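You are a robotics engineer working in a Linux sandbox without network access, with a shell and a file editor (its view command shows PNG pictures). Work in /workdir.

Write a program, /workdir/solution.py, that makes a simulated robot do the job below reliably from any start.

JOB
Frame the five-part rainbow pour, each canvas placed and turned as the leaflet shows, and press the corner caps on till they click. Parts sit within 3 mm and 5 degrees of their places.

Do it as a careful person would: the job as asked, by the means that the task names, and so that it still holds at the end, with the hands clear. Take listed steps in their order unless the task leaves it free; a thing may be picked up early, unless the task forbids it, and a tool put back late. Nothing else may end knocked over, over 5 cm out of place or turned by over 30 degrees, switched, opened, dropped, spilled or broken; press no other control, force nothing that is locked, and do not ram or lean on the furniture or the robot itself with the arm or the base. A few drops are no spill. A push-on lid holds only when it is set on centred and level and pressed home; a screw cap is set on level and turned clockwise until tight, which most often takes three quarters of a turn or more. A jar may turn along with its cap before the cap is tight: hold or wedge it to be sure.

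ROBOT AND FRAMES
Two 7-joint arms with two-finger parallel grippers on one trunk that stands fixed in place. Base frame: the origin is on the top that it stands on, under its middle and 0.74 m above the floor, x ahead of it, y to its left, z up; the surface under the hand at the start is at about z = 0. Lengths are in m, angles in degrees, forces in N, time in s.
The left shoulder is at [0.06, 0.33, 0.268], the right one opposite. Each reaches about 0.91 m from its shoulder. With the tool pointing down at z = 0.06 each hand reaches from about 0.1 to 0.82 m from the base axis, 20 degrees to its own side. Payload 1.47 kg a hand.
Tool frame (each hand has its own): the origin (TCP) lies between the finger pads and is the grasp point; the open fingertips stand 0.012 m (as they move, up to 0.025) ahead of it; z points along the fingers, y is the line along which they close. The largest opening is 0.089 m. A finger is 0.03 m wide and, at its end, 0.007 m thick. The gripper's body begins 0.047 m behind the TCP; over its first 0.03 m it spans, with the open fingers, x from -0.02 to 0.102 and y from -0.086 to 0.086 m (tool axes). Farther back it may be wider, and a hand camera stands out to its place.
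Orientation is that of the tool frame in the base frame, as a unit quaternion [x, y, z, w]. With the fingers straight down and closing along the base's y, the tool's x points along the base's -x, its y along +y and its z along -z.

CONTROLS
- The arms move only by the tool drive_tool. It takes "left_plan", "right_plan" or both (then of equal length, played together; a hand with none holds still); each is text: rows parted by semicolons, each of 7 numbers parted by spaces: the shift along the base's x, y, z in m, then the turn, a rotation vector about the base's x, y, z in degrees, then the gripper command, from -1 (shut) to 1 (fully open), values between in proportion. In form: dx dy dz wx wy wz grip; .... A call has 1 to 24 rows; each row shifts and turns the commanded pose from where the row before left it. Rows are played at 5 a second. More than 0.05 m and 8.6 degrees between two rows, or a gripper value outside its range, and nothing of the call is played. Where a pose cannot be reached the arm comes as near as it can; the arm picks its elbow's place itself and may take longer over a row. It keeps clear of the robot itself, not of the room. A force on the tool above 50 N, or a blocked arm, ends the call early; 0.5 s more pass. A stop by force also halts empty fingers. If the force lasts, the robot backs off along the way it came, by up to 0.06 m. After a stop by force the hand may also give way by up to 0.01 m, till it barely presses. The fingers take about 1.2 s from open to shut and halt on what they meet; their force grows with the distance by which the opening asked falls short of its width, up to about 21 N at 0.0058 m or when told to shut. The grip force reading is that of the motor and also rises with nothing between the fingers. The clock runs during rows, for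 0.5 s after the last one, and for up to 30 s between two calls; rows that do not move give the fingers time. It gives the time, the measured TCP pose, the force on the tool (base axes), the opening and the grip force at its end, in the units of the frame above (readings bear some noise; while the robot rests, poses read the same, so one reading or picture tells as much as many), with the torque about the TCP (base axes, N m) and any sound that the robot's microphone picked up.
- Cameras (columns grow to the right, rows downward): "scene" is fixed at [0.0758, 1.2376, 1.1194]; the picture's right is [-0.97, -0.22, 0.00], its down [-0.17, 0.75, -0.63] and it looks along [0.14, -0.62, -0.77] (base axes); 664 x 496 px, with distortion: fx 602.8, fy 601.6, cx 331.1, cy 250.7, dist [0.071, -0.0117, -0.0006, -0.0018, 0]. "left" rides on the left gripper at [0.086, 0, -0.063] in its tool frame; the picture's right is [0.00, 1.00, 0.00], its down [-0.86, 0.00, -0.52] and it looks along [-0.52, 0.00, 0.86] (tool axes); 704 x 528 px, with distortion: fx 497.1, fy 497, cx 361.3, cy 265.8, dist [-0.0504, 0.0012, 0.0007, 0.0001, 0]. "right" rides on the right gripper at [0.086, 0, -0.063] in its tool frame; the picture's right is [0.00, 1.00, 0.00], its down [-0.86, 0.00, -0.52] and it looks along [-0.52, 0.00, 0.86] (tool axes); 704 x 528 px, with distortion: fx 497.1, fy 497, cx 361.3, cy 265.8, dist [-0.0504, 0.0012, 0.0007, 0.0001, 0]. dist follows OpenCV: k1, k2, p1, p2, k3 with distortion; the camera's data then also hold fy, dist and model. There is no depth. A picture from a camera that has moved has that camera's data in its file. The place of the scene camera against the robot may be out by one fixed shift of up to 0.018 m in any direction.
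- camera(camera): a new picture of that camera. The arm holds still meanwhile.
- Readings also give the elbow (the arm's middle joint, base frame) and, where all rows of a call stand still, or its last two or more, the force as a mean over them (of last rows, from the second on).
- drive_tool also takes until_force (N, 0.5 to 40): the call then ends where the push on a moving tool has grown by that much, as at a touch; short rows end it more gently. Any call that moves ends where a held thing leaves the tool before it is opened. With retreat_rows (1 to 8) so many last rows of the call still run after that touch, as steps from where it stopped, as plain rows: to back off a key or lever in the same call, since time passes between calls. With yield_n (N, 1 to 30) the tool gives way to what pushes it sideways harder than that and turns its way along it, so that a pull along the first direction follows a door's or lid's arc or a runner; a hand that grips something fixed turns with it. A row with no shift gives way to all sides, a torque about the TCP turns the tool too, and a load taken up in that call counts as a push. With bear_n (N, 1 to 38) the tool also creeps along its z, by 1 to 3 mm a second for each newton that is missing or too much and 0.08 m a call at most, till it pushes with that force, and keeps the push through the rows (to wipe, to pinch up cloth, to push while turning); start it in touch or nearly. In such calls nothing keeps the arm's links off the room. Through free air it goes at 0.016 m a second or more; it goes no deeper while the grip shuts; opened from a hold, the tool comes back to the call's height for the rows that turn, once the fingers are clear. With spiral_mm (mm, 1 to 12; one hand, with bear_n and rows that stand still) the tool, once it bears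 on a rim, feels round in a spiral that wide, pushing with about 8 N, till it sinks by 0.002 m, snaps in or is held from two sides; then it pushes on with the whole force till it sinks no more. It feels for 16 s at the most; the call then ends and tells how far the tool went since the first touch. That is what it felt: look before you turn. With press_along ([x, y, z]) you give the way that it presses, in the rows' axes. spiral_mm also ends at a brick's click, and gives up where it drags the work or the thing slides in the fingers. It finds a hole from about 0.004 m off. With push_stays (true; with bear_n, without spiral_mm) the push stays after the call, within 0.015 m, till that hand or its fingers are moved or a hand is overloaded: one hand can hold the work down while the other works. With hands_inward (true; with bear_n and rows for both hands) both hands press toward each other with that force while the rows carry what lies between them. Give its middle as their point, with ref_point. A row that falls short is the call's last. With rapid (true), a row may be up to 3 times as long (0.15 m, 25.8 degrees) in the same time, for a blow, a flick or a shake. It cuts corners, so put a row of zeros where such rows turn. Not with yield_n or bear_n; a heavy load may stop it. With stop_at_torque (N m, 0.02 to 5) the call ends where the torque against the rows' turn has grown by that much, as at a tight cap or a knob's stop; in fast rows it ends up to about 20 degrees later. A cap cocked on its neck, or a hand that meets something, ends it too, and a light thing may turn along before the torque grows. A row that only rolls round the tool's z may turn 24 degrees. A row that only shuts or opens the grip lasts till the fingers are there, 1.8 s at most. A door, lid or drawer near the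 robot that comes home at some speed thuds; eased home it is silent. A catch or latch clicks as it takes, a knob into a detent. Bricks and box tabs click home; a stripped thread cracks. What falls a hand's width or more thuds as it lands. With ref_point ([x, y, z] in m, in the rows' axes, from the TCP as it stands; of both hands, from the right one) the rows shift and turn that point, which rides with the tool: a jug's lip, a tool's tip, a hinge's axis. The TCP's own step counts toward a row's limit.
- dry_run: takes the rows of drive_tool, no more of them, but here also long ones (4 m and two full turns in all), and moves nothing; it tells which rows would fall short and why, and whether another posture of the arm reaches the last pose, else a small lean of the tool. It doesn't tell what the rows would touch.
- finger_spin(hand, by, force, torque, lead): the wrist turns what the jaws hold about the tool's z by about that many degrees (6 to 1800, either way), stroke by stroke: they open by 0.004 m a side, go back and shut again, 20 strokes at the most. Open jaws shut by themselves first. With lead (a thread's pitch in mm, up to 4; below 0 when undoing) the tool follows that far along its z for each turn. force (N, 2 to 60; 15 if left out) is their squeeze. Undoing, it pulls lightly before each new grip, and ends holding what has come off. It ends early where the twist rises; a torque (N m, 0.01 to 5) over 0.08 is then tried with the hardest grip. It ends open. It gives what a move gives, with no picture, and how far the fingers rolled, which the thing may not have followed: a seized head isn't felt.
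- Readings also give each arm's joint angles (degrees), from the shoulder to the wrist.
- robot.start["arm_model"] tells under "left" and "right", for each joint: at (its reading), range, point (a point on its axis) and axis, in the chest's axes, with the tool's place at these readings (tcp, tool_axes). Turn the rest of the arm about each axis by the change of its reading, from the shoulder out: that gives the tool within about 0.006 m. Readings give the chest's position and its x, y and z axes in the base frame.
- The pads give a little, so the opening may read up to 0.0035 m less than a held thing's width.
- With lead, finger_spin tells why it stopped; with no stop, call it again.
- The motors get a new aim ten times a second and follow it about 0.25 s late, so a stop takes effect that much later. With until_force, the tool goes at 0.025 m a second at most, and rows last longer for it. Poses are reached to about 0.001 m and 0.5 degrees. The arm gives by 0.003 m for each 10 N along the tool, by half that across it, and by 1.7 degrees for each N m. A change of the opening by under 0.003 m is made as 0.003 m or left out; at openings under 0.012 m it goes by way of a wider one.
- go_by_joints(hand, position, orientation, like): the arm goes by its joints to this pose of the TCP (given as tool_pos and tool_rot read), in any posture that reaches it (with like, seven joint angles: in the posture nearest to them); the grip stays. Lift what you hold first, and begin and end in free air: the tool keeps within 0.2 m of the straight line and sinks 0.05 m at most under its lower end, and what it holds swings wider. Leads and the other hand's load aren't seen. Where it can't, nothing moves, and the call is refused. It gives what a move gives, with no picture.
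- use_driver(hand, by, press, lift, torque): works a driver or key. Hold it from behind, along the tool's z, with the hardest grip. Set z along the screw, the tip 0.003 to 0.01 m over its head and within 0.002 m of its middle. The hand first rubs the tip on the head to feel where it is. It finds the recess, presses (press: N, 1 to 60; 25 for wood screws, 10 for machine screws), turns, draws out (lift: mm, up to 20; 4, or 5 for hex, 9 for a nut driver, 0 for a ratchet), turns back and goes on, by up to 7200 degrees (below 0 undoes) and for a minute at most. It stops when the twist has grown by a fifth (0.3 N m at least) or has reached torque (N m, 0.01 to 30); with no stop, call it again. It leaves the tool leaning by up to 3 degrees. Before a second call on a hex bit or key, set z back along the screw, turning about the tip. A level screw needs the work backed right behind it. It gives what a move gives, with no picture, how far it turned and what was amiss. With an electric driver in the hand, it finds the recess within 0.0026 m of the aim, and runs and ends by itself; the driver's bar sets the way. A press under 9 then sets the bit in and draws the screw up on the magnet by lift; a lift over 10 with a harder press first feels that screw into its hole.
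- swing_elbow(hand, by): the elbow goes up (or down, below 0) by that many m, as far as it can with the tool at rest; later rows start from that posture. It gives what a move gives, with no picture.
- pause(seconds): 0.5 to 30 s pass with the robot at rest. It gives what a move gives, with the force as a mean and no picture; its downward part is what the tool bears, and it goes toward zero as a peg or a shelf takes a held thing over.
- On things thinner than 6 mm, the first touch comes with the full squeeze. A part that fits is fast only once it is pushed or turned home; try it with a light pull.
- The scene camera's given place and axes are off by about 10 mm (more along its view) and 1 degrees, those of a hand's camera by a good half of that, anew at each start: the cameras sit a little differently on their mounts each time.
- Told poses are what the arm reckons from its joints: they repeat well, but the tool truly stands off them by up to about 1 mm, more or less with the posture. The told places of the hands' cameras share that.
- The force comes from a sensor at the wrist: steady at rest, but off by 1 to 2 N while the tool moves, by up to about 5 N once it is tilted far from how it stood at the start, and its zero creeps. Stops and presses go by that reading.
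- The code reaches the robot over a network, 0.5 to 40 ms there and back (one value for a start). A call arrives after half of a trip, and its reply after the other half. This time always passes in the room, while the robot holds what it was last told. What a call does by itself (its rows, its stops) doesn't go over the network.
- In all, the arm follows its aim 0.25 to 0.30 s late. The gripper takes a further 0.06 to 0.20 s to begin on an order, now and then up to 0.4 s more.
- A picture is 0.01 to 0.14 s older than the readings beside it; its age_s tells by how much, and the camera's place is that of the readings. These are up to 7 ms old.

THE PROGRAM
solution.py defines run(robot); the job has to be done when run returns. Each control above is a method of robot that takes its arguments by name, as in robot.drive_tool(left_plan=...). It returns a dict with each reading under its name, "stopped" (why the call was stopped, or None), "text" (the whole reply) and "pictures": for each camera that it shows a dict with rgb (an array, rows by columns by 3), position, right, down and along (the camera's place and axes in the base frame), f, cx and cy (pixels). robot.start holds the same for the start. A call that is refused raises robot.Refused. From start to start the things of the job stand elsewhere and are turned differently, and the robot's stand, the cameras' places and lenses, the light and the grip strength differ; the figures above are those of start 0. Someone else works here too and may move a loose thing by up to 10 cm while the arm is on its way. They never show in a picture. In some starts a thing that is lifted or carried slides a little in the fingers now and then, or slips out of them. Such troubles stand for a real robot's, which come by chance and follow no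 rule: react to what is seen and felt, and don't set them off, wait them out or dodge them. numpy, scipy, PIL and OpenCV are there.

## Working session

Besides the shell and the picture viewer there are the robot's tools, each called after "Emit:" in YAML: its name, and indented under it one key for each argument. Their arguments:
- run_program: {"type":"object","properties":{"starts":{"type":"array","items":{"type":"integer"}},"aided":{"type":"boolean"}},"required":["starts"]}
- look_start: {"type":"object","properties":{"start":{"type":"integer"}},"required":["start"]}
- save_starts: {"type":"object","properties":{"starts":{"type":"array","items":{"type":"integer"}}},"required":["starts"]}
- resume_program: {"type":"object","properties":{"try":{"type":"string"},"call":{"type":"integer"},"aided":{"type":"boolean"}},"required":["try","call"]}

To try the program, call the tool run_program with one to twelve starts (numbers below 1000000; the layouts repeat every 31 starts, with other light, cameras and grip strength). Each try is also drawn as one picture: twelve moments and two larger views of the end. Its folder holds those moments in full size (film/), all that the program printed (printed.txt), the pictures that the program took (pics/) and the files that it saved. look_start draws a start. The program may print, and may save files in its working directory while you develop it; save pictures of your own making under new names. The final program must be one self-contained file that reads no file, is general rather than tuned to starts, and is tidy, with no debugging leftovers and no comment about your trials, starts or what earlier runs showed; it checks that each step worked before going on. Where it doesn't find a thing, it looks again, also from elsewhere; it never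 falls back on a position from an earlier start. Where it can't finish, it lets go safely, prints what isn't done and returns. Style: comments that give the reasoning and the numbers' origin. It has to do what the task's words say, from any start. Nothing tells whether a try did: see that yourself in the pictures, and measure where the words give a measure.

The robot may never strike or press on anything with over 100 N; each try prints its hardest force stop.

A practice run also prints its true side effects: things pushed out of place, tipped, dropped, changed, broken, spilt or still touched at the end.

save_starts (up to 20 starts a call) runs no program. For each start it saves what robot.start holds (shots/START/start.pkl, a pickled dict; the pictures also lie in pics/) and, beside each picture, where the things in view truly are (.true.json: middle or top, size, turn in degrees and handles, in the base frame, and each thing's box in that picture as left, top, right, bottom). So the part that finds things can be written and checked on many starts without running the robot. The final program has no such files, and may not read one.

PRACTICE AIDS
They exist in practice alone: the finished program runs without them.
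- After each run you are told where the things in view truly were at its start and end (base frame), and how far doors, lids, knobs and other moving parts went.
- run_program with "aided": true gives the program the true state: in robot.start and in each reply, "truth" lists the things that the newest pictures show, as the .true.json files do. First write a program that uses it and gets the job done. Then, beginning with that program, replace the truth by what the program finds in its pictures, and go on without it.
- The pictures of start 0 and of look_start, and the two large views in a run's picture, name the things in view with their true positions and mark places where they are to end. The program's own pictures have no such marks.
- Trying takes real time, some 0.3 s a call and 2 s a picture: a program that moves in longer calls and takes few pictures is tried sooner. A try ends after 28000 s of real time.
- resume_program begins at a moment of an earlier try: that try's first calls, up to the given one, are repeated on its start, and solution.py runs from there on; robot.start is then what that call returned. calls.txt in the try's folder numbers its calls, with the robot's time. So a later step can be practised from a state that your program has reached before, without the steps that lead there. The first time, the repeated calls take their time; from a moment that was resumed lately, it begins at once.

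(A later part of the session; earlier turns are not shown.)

```bash
cd /workdir && wc -l src/* && cat mk.sh
```

```text
  214 src/10_geometry.py
   93 src/20_kit.py
  302 src/30_body.py
  333 src/40_sight.py
  203 src/50_arm.py
  209 src/60_table.py
  206 src/70_handling.py
  263 src/80_job.py
 1823 total
#!/bin/sh
# mk.sh            -> final solution.py ; mk.sh tmp/x.py -> dev build
cd /workdir
if [ -n "$1" ]; then cat src/*.py tmp/dev_head.py "$@" > solution.py; else cat src/*.py > solution.py; fi
python3 -m py_compile solution.py
```

```bash
cd /workdir && cat src/10_geometry.py src/20_kit.py
```

```text
import collections
import functools
import itertools

import cv2
import numpy as np
from scipy.spatial.transform import Rotation

MM = 1e-3
DEG = np.pi / 180
UP = np.array([0.0, 0.0, 1.0])


# ---------------------------------------------------------------- geometry
# A pose is a 4 x 4 matrix; lengths are in m and angles in radians.

def rot(axis, angle):
    """Turn about x, y or z (0, 1, 2); an array of angles gives an array of turns."""
    angle = np.asarray(angle, float)
    i, j = ((1, 2), (2, 0), (0, 1))[axis]
    out = np.zeros(angle.shape + (3, 3))
    out[..., axis, axis] = 1
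    out[..., i, i] = out[..., j, j] = np.cos(angle)
    out[..., j, i] = np.sin(angle)
    out[..., i, j] = -np.sin(angle)
    return out


def pose(place=(0, 0, 0), turn=None):
    out = np.eye(4)
    out[:3, 3] = place
    if turn is not None:
        out[:3, :3] = turn
    return out


def flat(x, y, yaw=0.0, z=0.0):
    return pose((x, y, z), rot(2, yaw))


def raised(p, by):
    return pose((0, 0, by)) @ p


def inv(p):
    return pose(-p[:3, :3].T @ p[:3, 3], p[:3, :3].T)


def carry(p, points):
    return np.asarray(points, float) @ p[:3, :3].T + p[:3, 3]


def nudge(v):
    """The pose that six numbers stand for: a shift, then a rotation vector."""
    return pose(v[:3], cv2.Rodrigues(np.array(v[3:6], float))[0])


def spread(x=0.0, y=0.0, z=0.0, roll=0.0, pitch=0.0, yaw=0.0):
    """How far a pose may be off, in mm and degrees along and about its own axes."""
    return np.array([x * MM, y * MM, z * MM, roll * DEG, pitch * DEG, yaw * DEG])


def between(a, b):
    """Shift and rotation vector, in base axes, that lead from pose a to pose b."""
    turn = Rotation.from_matrix(b[:3, :3] @ a[:3, :3].T).as_rotvec()
    return b[:3, 3] - a[:3, 3], turn


def yaw_of(p):
    return np.arctan2(p[1, 0], p[0, 0])


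def level(p):
    """The same place and heading, flat on the table."""
    return flat(*p[:2, 3], yaw_of(p))


def tilt_of(p):
    return np.arccos(np.clip(p[2, 2], -1, 1))


def wrap(angle, period=2 * np.pi):
    return (angle + period / 2) % period - period / 2


def norm(v):
    return np.sqrt(np.sum(np.square(v), axis=-1))


def unit(v):
    return v / np.maximum(norm(v), 1e-12)[..., None]


def grid(xs, ys, z):
    return np.array([(x, y, z) for x in np.atleast_1d(xs) for y in np.atleast_1d(ys)])


def span(half, count):
    return np.linspace(-half, half, count)


def box_gap(points, centre, half):
    """Distance of points from an upright box, below 0 inside it."""
    d = np.abs(points - centre) - half
    return norm(np.maximum(d, 0)) + np.minimum(d.max(-1), 0)


def box_corners(centre, half):
    return centre + np.array(list(itertools.product((-1, 1), repeat=3))) * half


def turned(profile, x=0.0, y=0.0):
    """The corners of an upright round piece with a profile of (radius, z)."""
    ring = rot(2, np.arange(72) * 5 * DEG)[:, :, 0]
    return np.vstack([(x, y, z) + radius * ring for radius, z in profile])


class Shape:
    """A part as boxes, turned pieces and upright round holes, with its foot at z = 0.

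    boxes: (centre, half size, radius of the edges); holes: (centre, half depth, radius). With
    creases, the upper faces have colours of their own, so their edges show against the sides too.
    """

    def __init__(self, boxes=(), rounds=(), holes=(), creases=False):
        self.boxes = [(np.array(c, float), np.array(h, float), r) for c, h, r in boxes]
        self.turned, self.holes, self.creases = list(rounds), holes, creases
        self.pieces = [box_corners(c, h) for c, h, _ in self.boxes] + self.turned
        corners = np.concatenate(self.pieces)
        self.centre = (corners.max(0) + corners.min(0)) / 2
        self.half = (corners.max(0) - corners.min(0)) / 2

    def tipped(self, quarters):
        """The shape as it lies after so many quarter turns about its x."""
        turn = rot(0, quarters * np.pi / 2).round()
        move = pose(np.abs(turn) @ self.half * UP - turn @ self.centre, turn)
        return Shape([(carry(move, c), np.abs(turn) @ h, r) for c, h, r in self.boxes],
                     [carry(move, corners) for corners in self.turned],
                     [(carry(move, c), h, r) for c, h, r in self.holes if quarters % 2 == 0],
                     self.creases)

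    def skin(self):
        """Points about 4 mm apart on the boxes' upper faces, and some on the turned pieces."""
        faces = [centre + grid(*(span(h, 2 + int(h / 0.002)) for h in half[:2]), half[2])
                 for centre, half, _ in self.boxes]
        return np.vstack(faces + [corners[::9] for corners in self.turned])

    def rim(self, step, z):
        """Points round the box that holds the shape, at a height and at most a step apart."""
        xs, ys = (span(h, 2 + int(2 * h / step)) for h in self.half[:2])
        return np.array([(x, y, z) for x in xs for y in ys
                         if x in xs[[0, -1]] or y in ys[[0, -1]]])

    def hides(self, eye, points, grow=-0.3 * MM):
        """Whether one of the boxes stands between the eye and each point."""
        way = points - eye
        way[np.abs(way) < 1e-9] = 1e-9
        hidden = np.zeros(len(points), bool)
        for centre, half, radius in self.boxes:
            a, b = ((centre + s * (half + grow - radius / 2) - eye) / way for s in (-1, 1))
            enter, leave = np.minimum(a, b).max(1), np.maximum(a, b).min(1)
            hidden |= (enter < leave) & (enter < 1) & (leave > 0)
        return hidden

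    def outline(self, eye, step):
        """Points of the outline seen from the eye, and the outward direction at each."""
        found = [self._box_outline(k, eye, step) for k in range(len(self.boxes))]
        found += [self._turned_outline(v, eye, step / 2) for v in self.turned]
        for centre, half, radius in self.holes:
            if eye[2] > centre[2] + half:
                a = np.linspace(0, 2 * np.pi, max(12, int(12 * radius / step)), endpoint=False)
                out = np.stack([np.cos(a), np.sin(a), 0 * a], 1)
                points = centre + half * UP + radius * out
                found.append((points, unit(np.cross(np.cross(UP, out), points - eye))))
        points, outward = (np.concatenate(column) for column in zip(*found))
        shown = ~self.hides(eye, points)
        return points[shown], outward[shown]

    def _box_outline(self, index, eye, step):
        centre, half, radius = self.boxes[index]
        found = [(np.zeros((0, 3)),) * 2]
        for k, s, t in itertools.product(range(3), (-1, 1), (-1, 1)):
            along, n1, n2 = np.eye(3)[k], s * np.eye(3)[k - 1], t * np.eye(3)[k - 2]
            middle = centre + (n1 + n2) * half
            faces_seen = sum(n @ (eye - middle) > 0 for n in (n1, n2))
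            if faces_seen != 1 and not (faces_seen and self.creases and k < 2):
                continue  # an outline edge parts a face that is seen from one that is not
            count = max(2, int(2 * half[k] / step))
            at = ((np.arange(count) + 0.5) / count * 2 - 1) * (half[k] - radius)
            points = middle + at[:, None] * along
            for other, (c, h, _) in enumerate(self.boxes):
                if other != index:  # a seam with another box is no outline
                    points = points[box_gap(points, c, h) > 0.1 * MM]
            out = unit(np.cross(along, points - eye))
            out *= np.copysign(1, out @ (n1 + n2))[:, None]
            found.append((points + radius * (out - n1 - n2), out))
        return tuple(np.concatenate(column) for column in zip(*found))

    @staticmethod
    def _turned_outline(corners, eye, step):
        look = unit(corners.mean(0) - eye)
        side = unit(np.cross(look, np.eye(3)[np.argmin(np.abs(look))]))
        seen = (corners - eye) @ np.array([side, np.cross(look, side), look]).T
        picture = 1000 * seen[:, :2] / seen[:, 2:]
        hull = cv2.convexHull(picture.astype(np.float32), returnPoints=False)[:, 0]
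        hull = np.append(hull, hull[0])
        run = np.append(0, np.cumsum(norm(np.diff(picture[hull], axis=0))))
        count = max(16, int(run[-1] / 1000 * seen[:, 2].mean() / step))
        at = (np.arange(count) + 0.5) / count * run[-1]
        points = np.stack([np.interp(at, run, corners[hull, k]) for k in range(3)], 1)
        along = np.diff(corners[hull], axis=0)[np.searchsorted(run, at) - 1]
        out = unit(np.cross(along, points - eye))
        return points, out * np.sign(np.sum(out * (points - corners.mean(0)), 1))[:, None]


# ---------------------------------------------------------------- the kit
# Sizes are measured on the parts themselves, by camera and by touch. The board's frame has x to
# the right and y up, as the leaflet draws it from above.

COLOURS = ("red", "yellow", "green", "blue", "purple")  # the leaflet's order from left to right
BOARD_TOP = 0.0105
BLOCK_TOP = 0.0188
PITCH = 0.068  # from block to block
PIN_X, PIN_Y, PIN_TOP, PIN_RADIUS = 0.186, 0.075, 0.039, 0.003
RAIL_WIDTH, RAIL_HEIGHT, LAP, HOLE_RADIUS = 0.018, 0.020, 0.0185, 0.0037
CORNERS = list(itertools.product((-1, 1), repeat=2))
PIN_PROFILE = [(PIN_RADIUS, BOARD_TOP), (PIN_RADIUS, PIN_TOP - MM), (PIN_RADIUS - MM, PIN_TOP)]
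LEAFLET = np.array([0.21, 0.0965, 0.265])  # half width, half depth and height of its stand
LEAFLET_LEAN = 30 * DEG
LEAFLET_CORNERS = np.array([(s * LEAFLET[0], y, z) for s in (-1, 1) for y, z in (
    (-LEAFLET[1], 0), (LEAFLET[1], 0), (LEAFLET[2] * np.tan(LEAFLET_LEAN) - LEAFLET[1], LEAFLET[2]))])


def canvas_shape(width=0.05):
    """The white end of the pour lies at +y, the black one at -y. In a grip it is narrower."""
    return Shape([((0, 0, 0.008), (width / 2 - 0.2 * MM, 0.0498, 0.008), 0.6 * MM)], creases=True)


def rail_shape(hole_x, lap_middle):
    """A bar whose two ends are half as thick, each with a hole for a pin."""
    end, side, half = hole_x + RAIL_WIDTH / 2, RAIL_WIDTH / 2, RAIL_HEIGHT / 2
    laps = [((s * (end - LAP / 2), 0, lap_middle), (LAP / 2, side, half / 2), 0.3 * MM)
            for s in (-1, 1)]
    return Shape([((0, 0, half), (end - LAP, side, half), 0.3 * MM)] + laps,
                 holes=[((s * hole_x, 0, lap_middle), half / 2, HOLE_RADIUS) for s in (-1, 1)])


SHAPES = {
    "board": Shape([((0, 0, BOARD_TOP / 2), (0.195, 0.084, BOARD_TOP / 2), 0)]
                   + [((k * PITCH, 0, (BLOCK_TOP + BOARD_TOP) / 2),
                       (0.014, 0.039, (BLOCK_TOP - BOARD_TOP) / 2), 1.5 * MM) for k in range(-2, 3)],
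                   [turned(PIN_PROFILE, i * PIN_X, j * PIN_Y) for i, j in CORNERS]),
    "canvas": canvas_shape(),
    "long rail": rail_shape(PIN_X, 0.25 * RAIL_HEIGHT),
    "short rail": rail_shape(PIN_Y, 0.75 * RAIL_HEIGHT),
    "cap": Shape(rounds=[turned([(0.008, 0)] + [(0.008 * f, 0.0154 - 0.0034 * f * f)
                                                for f in (1, 0.8, 0.6, 0.3)])]),
    "tape": Shape(rounds=[turned([(0.056, 0), (0.056, 0.025)])]),  # not of the kit: left alone
}
PIN_END = Shape(rounds=[turned([(r, max(z - BOARD_TOP - RAIL_HEIGHT, 0)) for r, z in PIN_PROFILE])])


class Part:
    """One thing on the table. Its pose is None while it is not known where it is.

    After a fall it may lie on another face. Its shape and pose are then those of how it lies.
    """

    def __init__(self, kind, colour=None):
        self.kind, self.colour = kind, colour
        self.name = f"{colour} {kind}" if colour else kind
        self.pose = self.last_seen = None
        self.quarters, self.shape = 0, SHAPES[kind]

    def tip(self, quarters):
        self.quarters, self.shape = quarters, SHAPES[self.kind].tipped(quarters)

    @property
    def round(self):
        return self.kind in ("cap", "tape") and self.quarters % 2 == 0

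    def leeway(self, mm, up=0.0, tilts=False):
        """The spread of a pose whose ends may be so many mm off on the level, and so many up."""
        roll, pitch = np.minimum(up * MM / self.shape.half[1::-1] / DEG, 5) * tilts
        yaw = min(mm * MM / self.shape.half.max() / DEG, 12)
        return spread(mm, mm, up, roll, pitch, 0 if self.round else yaw)


class Seat:
    """A place on the board, in the board's frame, and the part that sits there."""

    def __init__(self, name, x, y, z, yaw=0.0):
        self.name, self.pose, self.part = name, flat(x, y, yaw, z), None
        self.pressed = False

    @property
    def done(self):
        return self.part is not None and (self.pressed or self.name != "cap")


def leaflet_steps():
    """The seats of the leaflet's steps 2 to 5; within a step their order is free."""
    return [[Seat(f"{c} canvas", (k - 2) * PITCH, 0, BOARD_TOP) for k, c in enumerate(COLOURS)],
            [Seat("long rail", 0, s * PIN_Y, BOARD_TOP) for s in (-1, 1)],
            [Seat("short rail", s * PIN_X, 0, BOARD_TOP, 90 * DEG) for s in (-1, 1)],
            [Seat("cap", i * PIN_X, j * PIN_Y, BOARD_TOP + RAIL_HEIGHT) for i, j in CORNERS]]
```

```bash
cd /workdir && cat src/30_body.py
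```

```text
# ---------------------------------------------------------------- the robot's body
# Link offsets and joint ranges are those of robot.start["arm_model"]; the ranges are 5 degrees
# short of the true ones, so that a straight stroke from a planned posture still has room.

UPPER_ARM = np.array([0.0525, 0, 0.293])
FOREARM = np.array([-0.0775, 0, 0.3425])
WRIST = np.array([-0.076, 0, 0.247])
RANGES = DEG * np.array([(-170, 170), (-111, 113), (-170, 170), (32, 176), (-170, 170),
                         (-90, 173), (-170, 170)])

# Balls (x, y, z, radius) that cover each link of the right arm, as its pictures show it.
# The left arm is its mirror image.
LINK_BALLS = [np.array(balls) for balls in (
    [(0, 0, -.07, .048), (0, 0, 0, .05), (0, .04, 0, .05)],
    [(0, .075, 0, .05), (0, .07, .06, .04), (0, .04, .115, .045), (0, 0, .16, .047)],
    [(-.05, 0, -.08, .047), (-.025, 0, -.04, .047), (0, 0, 0, .05), (0, -.035, 0, .048)],
    [(0, -.065, 0, .045), (-.03, -.065, .05, .038), (-.06, -.04, .1, .042), (-.0775, 0, .15, .045)],
    [(0, 0, -.14, .043), (0, .02, -.09, .042), (0, .055, -.05, .036), (0, .06, 0, .04)],
    [(0, 0, 0, .044), (0, -.03, 0, .042), (-.076, 0, -.02, .042), (-.076, 0, .03, .042),
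     (-.076, 0, .08, .042)],
    [(0, 0, -.125, .043), (0, .02, -.09, .036), (0, -.02, -.09, .036), (.055, 0, -.11, .016),
     (.09, 0, -.075, .024)])]
RADII = np.append(np.concatenate(LINK_BALLS)[:, 3], (.024, .024, .018, .018))  # knuckles, fingers
NEAR_SHOULDER, NEAR_HAND = slice(0, 7), slice(17, None)

# What never moves, as upright cylinders (x, y, radius, foot, top): the two arms' flanges and
# columns; the mast's foot, its bracket, the mast, which leans back a little, and its head.
POSTS = np.array([(.06, .33, .064, 0, .02), (.06, .33, .05, 0, .2), (.06, -.33, .064, 0, .02),
                  (.06, -.33, .05, 0, .2), (0, 0, .047, 0, .1), (.04, 0, .033, .08, .125),
                  (-.06, 0, .04, .08, .15), (0, 0, .025, .1, .35), (-.015, 0, .03, .35, .9),
                  (0, 0, .12, .88, 1.3)])
BASES = np.array([(0.06, 0.33), (0.06, -0.33)])

OPEN = 0.0889
FINGERS_DOWN = rot(1, np.pi)
MOUNT = pose((0.086, 0, -0.063), rot(1, -31.14 * DEG) @ rot(2, 90 * DEG))  # camera on the tool


def fingertip(opening):
    """How far the tips stand ahead of the TCP: the fingers swing on links 55 mm long."""
    return np.sqrt(0.055 ** 2 - (0.0355 - (OPEN - opening) / 2) ** 2) - 0.030


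def fingers(opening):
    """Both fingers in the tool's frame; they thicken in two steps from the tip up."""
    tip = fingertip(opening)
    return Shape([((0, s * (opening + thick) / 2, tip - (low + high) / 2),
                   (0.015, thick / 2, (high - low) / 2), 0) for s in (-1, 1)
                  for low, high, thick in ((0, .017, .007), (.017, .036, .013), (.036, .07, .03))])


class Chain:
    """Kinematics of one arm. A posture is its 7 joint angles; most methods take many at once."""

    def __init__(self, side):
        self.outward = 1 if side == "left" else -1
        self.shoulder = np.array([0.06, 0.33 * self.outward, 0.268])
        self.signs = np.array([-self.outward, 1] * 3 + [-self.outward])  # posture to readings

    def links(self, q):
        place, turn, out = self.shoulder + 0 * q[..., :3], np.eye(3), []
        for k, offset in enumerate((0, 0, UPPER_ARM, 0, FOREARM, 0, WRIST)):
            before, turn = turn, turn @ rot(2 - k % 2, q[..., k] + np.pi * (k == 6))
            if k in (2, 4, 6):
                place = place + (turn if k == 2 else before) @ offset
            out.append((place, turn))
        return out

    def tool(self, q):
        return pose(*self.links(q)[-1])

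    def balls(self, q, opening, load=()):
        """Centres of the balls that cover the arm, followed by the points of what it holds."""
        jaws = [(0, s * (opening / 2 + out), z) for out, z in ((.018, -.055), (.008, -.015))
                for s in (-1, 1)]
        local = [b[:, :3] * (1, -self.outward, 1) for b in LINK_BALLS]
        local[-1] = np.vstack([local[-1], jaws, np.reshape(load, (-1, 3))])
        return np.concatenate([place[..., None, :] + points @ np.swapaxes(turn, -1, -2)
                               for (place, turn), points in zip(self.links(q), local)], -2)

    def postures(self, tool):
        """Postures that reach a pose, the easiest first.

        With joint 7 given, the wrist's place is known, its distance from the shoulder gives the
        elbow's bend, and the forearm has to stand square to joint 6. Joint 7 is stepped round
        from where the arm lies in one upright plane.
        """
        square = tool[:3, :3].T @ np.cross(UP, tool[:3, 3] - self.shoulder)
        steps = np.concatenate([np.arange(-180, 180, 4.0), (-2, -1, 1, 2, 178, 179, -179, -178)])
        q7 = wrap(np.arctan2(-square[0], -square[1]) + steps * DEG)
        hand = tool[:3, :3] @ rot(2, -q7 - np.pi)
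        span = tool[:3, 3] - hand @ WRIST - self.shoulder
        upper, fore, line = norm(UPPER_ARM), norm(FOREARM), unit(span)
        straight = np.arctan2(UPPER_ARM[0], UPPER_ARM[2]) - np.arctan2(FOREARM[0], FOREARM[2])
        found = []
        with np.errstate(invalid="ignore", divide="ignore"):  # out of reach gives nan
            q4 = straight + np.arccos((norm(span) ** 2 - upper ** 2 - fore ** 2) / (2 * upper * fore))
            bent = UPPER_ARM + rot(1, q4) @ FOREARM
            lead = np.arctan2(bent[:, 0], bent[:, 2])
            along = np.sum(hand[:, :, 1] * line, 1)
            across = hand[:, :, 1] - along[:, None] * line
            cos = (-along / np.tan(q4 - lead) / norm(across))[:, None]
            for s, t in CORNERS:
                e = cos * unit(across) + s * np.sqrt(1 - cos ** 2) * np.cross(line, unit(across))
                arm = np.stack([e, np.cross(line, e), line], 2) @ rot(1, -lead)
                rest = np.swapaxes(arm @ rot(1, q4), 1, 2) @ hand
                found.append(np.stack([
                    np.arctan2(t * arm[:, 1, 2], t * arm[:, 0, 2]), t * np.arccos(arm[:, 2, 2]),
                    np.arctan2(t * arm[:, 2, 1], -t * arm[:, 2, 0]), q4,
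                    np.arctan2(-rest[:, 0, 1], rest[:, 1, 1]),
                    np.arctan2(-rest[:, 2, 0], rest[:, 2, 2]), q7], 1))
            q = np.concatenate(found)
            q = q[((q > RANGES[:, 0]) & (q < RANGES[:, 1])).all(1)]
        return q[np.argsort(strain(q))]


def strain(q):
    """How awkward a posture is: 0 for an arm in one upright plane, far from its joints' ends."""
    room = np.minimum(q - RANGES[:, 0], RANGES[:, 1] - q)
    return (q[..., 2] ** 2 + 0.4 * q[..., 4] ** 2 + 0.03 * q[..., 0] ** 2
            + 4 * np.sum(np.maximum(0.3 - room, 0) ** 2, -1))


class Room:
    """What the arms have to keep off."""

    def __init__(self):
        self.leaflet = None  # its pose: x along its face, y to its back
        # Walls are not looked for. The arms keep over what is known to be open: the room round
        # their own bases, and round whatever has been seen to stand on the table.
        self.open = np.zeros((0, 2))
        self.widen(BASES, 0.40)

    def widen(self, places, radius=0.15):
        ring = radius * rot(2, np.arange(12) * 30 * DEG)[:, :2, 0]
        known = np.vstack([self.open] + [place[:2] + ring for place in places])
        self.open = cv2.convexHull(np.round(known, 2).astype(np.float32))[:, 0].astype(float)

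    def set_leaflet(self, place):
        if place is not None:
            self.leaflet = place
            self.widen(carry(place, LEAFLET_CORNERS[::3]))

    def gaps(self, points, unknown=True):
        """Distance of points from the robot's fixed parts and from the leaflet.

        While the leaflet is unknown, it counts as standing anywhere ahead of the bases.
        """
        p = points[..., None, :]
        aside = norm(p[..., :2] - POSTS[:, :2]) - POSTS[:, 2]
        above = np.maximum(POSTS[:, 3] - p[..., 2], p[..., 2] - POSTS[:, 4])
        gap = np.where((aside > 0) & (above > 0), np.hypot(aside, above),
                       np.maximum(aside, above)).min(-1)
        if self.leaflet is None:
            near = 0.28 - points[..., 0]
            return np.minimum(gap, np.maximum(points[..., 2] - LEAFLET[2], near)) if unknown else gap
        x, y, z = np.moveaxis(carry(inv(self.leaflet), points), -1, 0)
        face = z * np.sin(LEAFLET_LEAN) - (y + LEAFLET[1]) * np.cos(LEAFLET_LEAN)
        sides = np.stack([np.abs(x) - LEAFLET[0], np.maximum(face, z - LEAFLET[2])], -1)
        return np.minimum(gap, norm(np.maximum(sides, 0)) + np.minimum(sides.max(-1), 0))

    def beyond(self, points):
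        """How far points stand out of the room that is known to be open."""
        out = unit(np.roll(self.open, -1, 0) - self.open)[:, ::-1] * (1, -1)
        return (points[..., :2] @ out.T - np.sum(self.open * out, 1)).max(-1)


# Room between the arm and all else. go_by_joints wants about as much as ROOMY round the robot's
# own parts; rows get by with less.
ROOMY, TIGHT = 0.036, 0.012
CARRY_HEIGHT = 0.056  # the tips and their load pass 10 mm over the finished frame
RISE = 0.065


def over(tool):
    """Where the hand comes down on a pose from: back along its fingers, above carrying height."""
    return tool @ pose((0, 0, RISE / min(tool[2, 2], -0.2)))


class Planner:
    """Postures and paths for one arm, with a given opening and load, while the other rests."""

    def __init__(self, chain, room, other_balls, opening, load=(), refused=()):
        self.chain, self.room, self.other, self.opening = chain, room, other_balls, opening
        self.refused = refused
        tips = [(0.015 * i, j * (opening / 2 + 0.007), fingertip(opening)) for i, j in CORNERS]
        self.load = np.vstack([tips, np.reshape(load, (-1, 3))])
        self.radii = np.append(RADII, np.zeros(len(self.load)))

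    def slacks(self, q, floor, clear):
        """The room to spare in each posture, by kind; below 0, something is too close.

        The kinds: mast and leaflet, its own shoulder, the other arm, walls, the far side behind
        the mast, the links over the table, and the tips and their load over a given floor.
        """
        balls, radii = self.chain.balls(q, self.opening, self.load), self.radii
        moving, size = balls[:, 3:], radii[3:]  # the first link only turns on its column
        own = norm(balls[:, NEAR_HAND, None] - balls[:, None, NEAR_SHOULDER])
        squares = (np.sum(moving ** 2, 2)[..., None] + np.sum(self.other ** 2, 1)
                   - 2 * moving @ self.other.T)
        return np.stack([
            (self.room.gaps(moving[:, 2:]) - size[2:]).min(1) - clear,
            (own - radii[NEAR_HAND, None] - radii[NEAR_SHOULDER]).min((1, 2)) - clear,
            (np.sqrt(np.abs(squares)) - size[:, None] - RADII).min((1, 2)) - clear - TIGHT,
            -(self.room.beyond(moving) + size).max(1),
            np.maximum(moving[..., 0] + 0.02, moving[..., 1] * self.chain.outward - 0.05).min(1),
            (moving[..., 2] - size)[:, :len(RADII) - 7].min(1) - min(floor + 0.04, CARRY_HEIGHT),
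            balls[:, len(RADII):, 2].min(1) - floor], 1)

    def slack(self, q, floor, clear=TIGHT):
        return self.slacks(q, floor, clear).min(1)

    def posture(self, tool, floor=CARRY_HEIGHT, clear=TIGHT, near=None):
        """The easiest free posture for a pose, or the one next to a given posture; else None."""
        q = self.chain.postures(tool)
        for refused in self.refused:
            q = q[np.abs(q - refused).max(1) > 12 * DEG]
        if near is not None:
            far = np.abs(q - near).max(1)
            q = q[np.argsort(far)][:min(3, np.sum(far < 35 * DEG))]
        for batch in np.split(q, (6, 40)):
            if len(batch):
                free = batch[self.slack(batch, floor, clear) > 0]
                if len(free):
                    return free[np.argmin(self.cost(free))]
        return None

    def cost(self, q):
        return strain(q) - 90 * np.minimum(self.slacks(q, 0, ROOMY)[:, :3].min(1), 0)

    def stroke(self, tool):
        """Posture over a pose and cost for coming down on it from there, or None."""
        bare = Planner(self.chain, self.room, self.other, self.opening, (), self.refused)
        low = bare.posture(tool, floor=-4 * MM)  # down there, the load is in a place of its own
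        high = None if low is None else self.posture(over(tool), near=low)
        if high is None:
            return None
        return high, self.cost(np.array([low, high])).max()

    def free_share(self, a, b, least):
        """How much of the straight run of the joints from a to b leaves the least room asked."""
        steps = 1 + int(np.abs(b - a).max() / (2.5 * DEG))
        free = (self.slacks(np.linspace(a, b, steps + 1), CARRY_HEIGHT, 0) > least).all(1)
        return 1 if free.all() else max(np.argmin(free) - 1, 0) / steps

    def least_room(self, ends, clear):
        """The room that a path has to leave; between tight ends, it may be as tight as they are."""
        slacks = self.slacks(np.array(ends), CARRY_HEIGHT, 0).min(0)
        return np.minimum(slacks, clear * (np.arange(len(slacks)) < 3)) - 2 * MM

    def passes_other(self, path):
        """Whether a path comes close to the other arm."""
        q = np.vstack([np.linspace(a, b, 50) for a, b in zip(path, path[1:])])
        return self.slacks(q, 0, ROOMY)[:, 2].min() < 0

    def path(self, start, goal):
        """Postures that lead from start to goal, or None: the shortest of a few searches."""
        draw, found = np.random.default_rng(0), []
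        for clear, tries in ((ROOMY, 150), (ROOMY, 150), (ROOMY, 150), (ROOMY, 600), (TIGHT, 2500)):
            least = self.least_room([start, goal], clear)
            if self.free_share(start, goal, least) == 1:
                return [start, goal]
            nodes = None if found and tries > 150 else self.join(start, goal, least, tries, draw)
            if nodes:
                kept = [0]
                while kept[-1] < len(nodes) - 1:  # from each posture on to the farthest in sight
                    kept.append(next(k for k in range(len(nodes) - 1, kept[-1], -1) if k == kept[-1] + 1
                                     or self.free_share(nodes[kept[-1]], nodes[k], least) == 1))
                found.append([nodes[k] for k in kept])
        return min(found, key=self.length, default=None)

    def length(self, path):
        places = self.chain.links(np.array(path))[-1][0]
        return np.sum(0.2 + norm(np.diff(path, axis=0)) + 3 * norm(np.diff(places, axis=0)))

    def join(self, start, goal, least, tries, draw):
        """Grow a tree of free moves from each end till the two meet. They grow first toward
        postures above and outward of the ends, then toward ever more scattered ones."""
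        hints = [start, goal]
        for (out, up), q in itertools.product(((0, .05), (.08, .05), (0, .16), (.16, .16)), hints[:2]):
            tool = self.chain.tool(q)
            outward = unit((tool[:3, 3] - self.chain.shoulder) * (1, 1, 0))
            others = self.chain.postures(pose(out * outward + up * UP) @ tool)
            hints.append(min(others, key=lambda other, q=q: norm(other - q), default=q))
        hints, trees = np.array(hints), ([[start]], [[goal]])  # a tree is a list of its branches
        for k in range(2, tries):
            a, b = hints[draw.integers(len(hints), size=2)]
            aim = a + draw.random() * (b - a) + draw.normal(size=7) * draw.random() * min(k / 100, 1.5)
            aim = hints[k] if k < len(hints) else np.clip(aim, *RANGES.T)
            for tree in (trees[k % 2], trees[1 - k % 2]):
                branch = tree[np.argmin(norm(np.array([branch[-1] for branch in tree]) - aim))]
                share = self.free_share(branch[-1], aim, least)
                if share == 0:
                    break
                aim = aim if share == 1 else branch[-1] + 0.7 * share * (aim - branch[-1])
                tree.append(branch + [aim])
            else:
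                if share == 1:
                    return trees[0][-1] + trees[1][-1][-2::-1]
        return None
```

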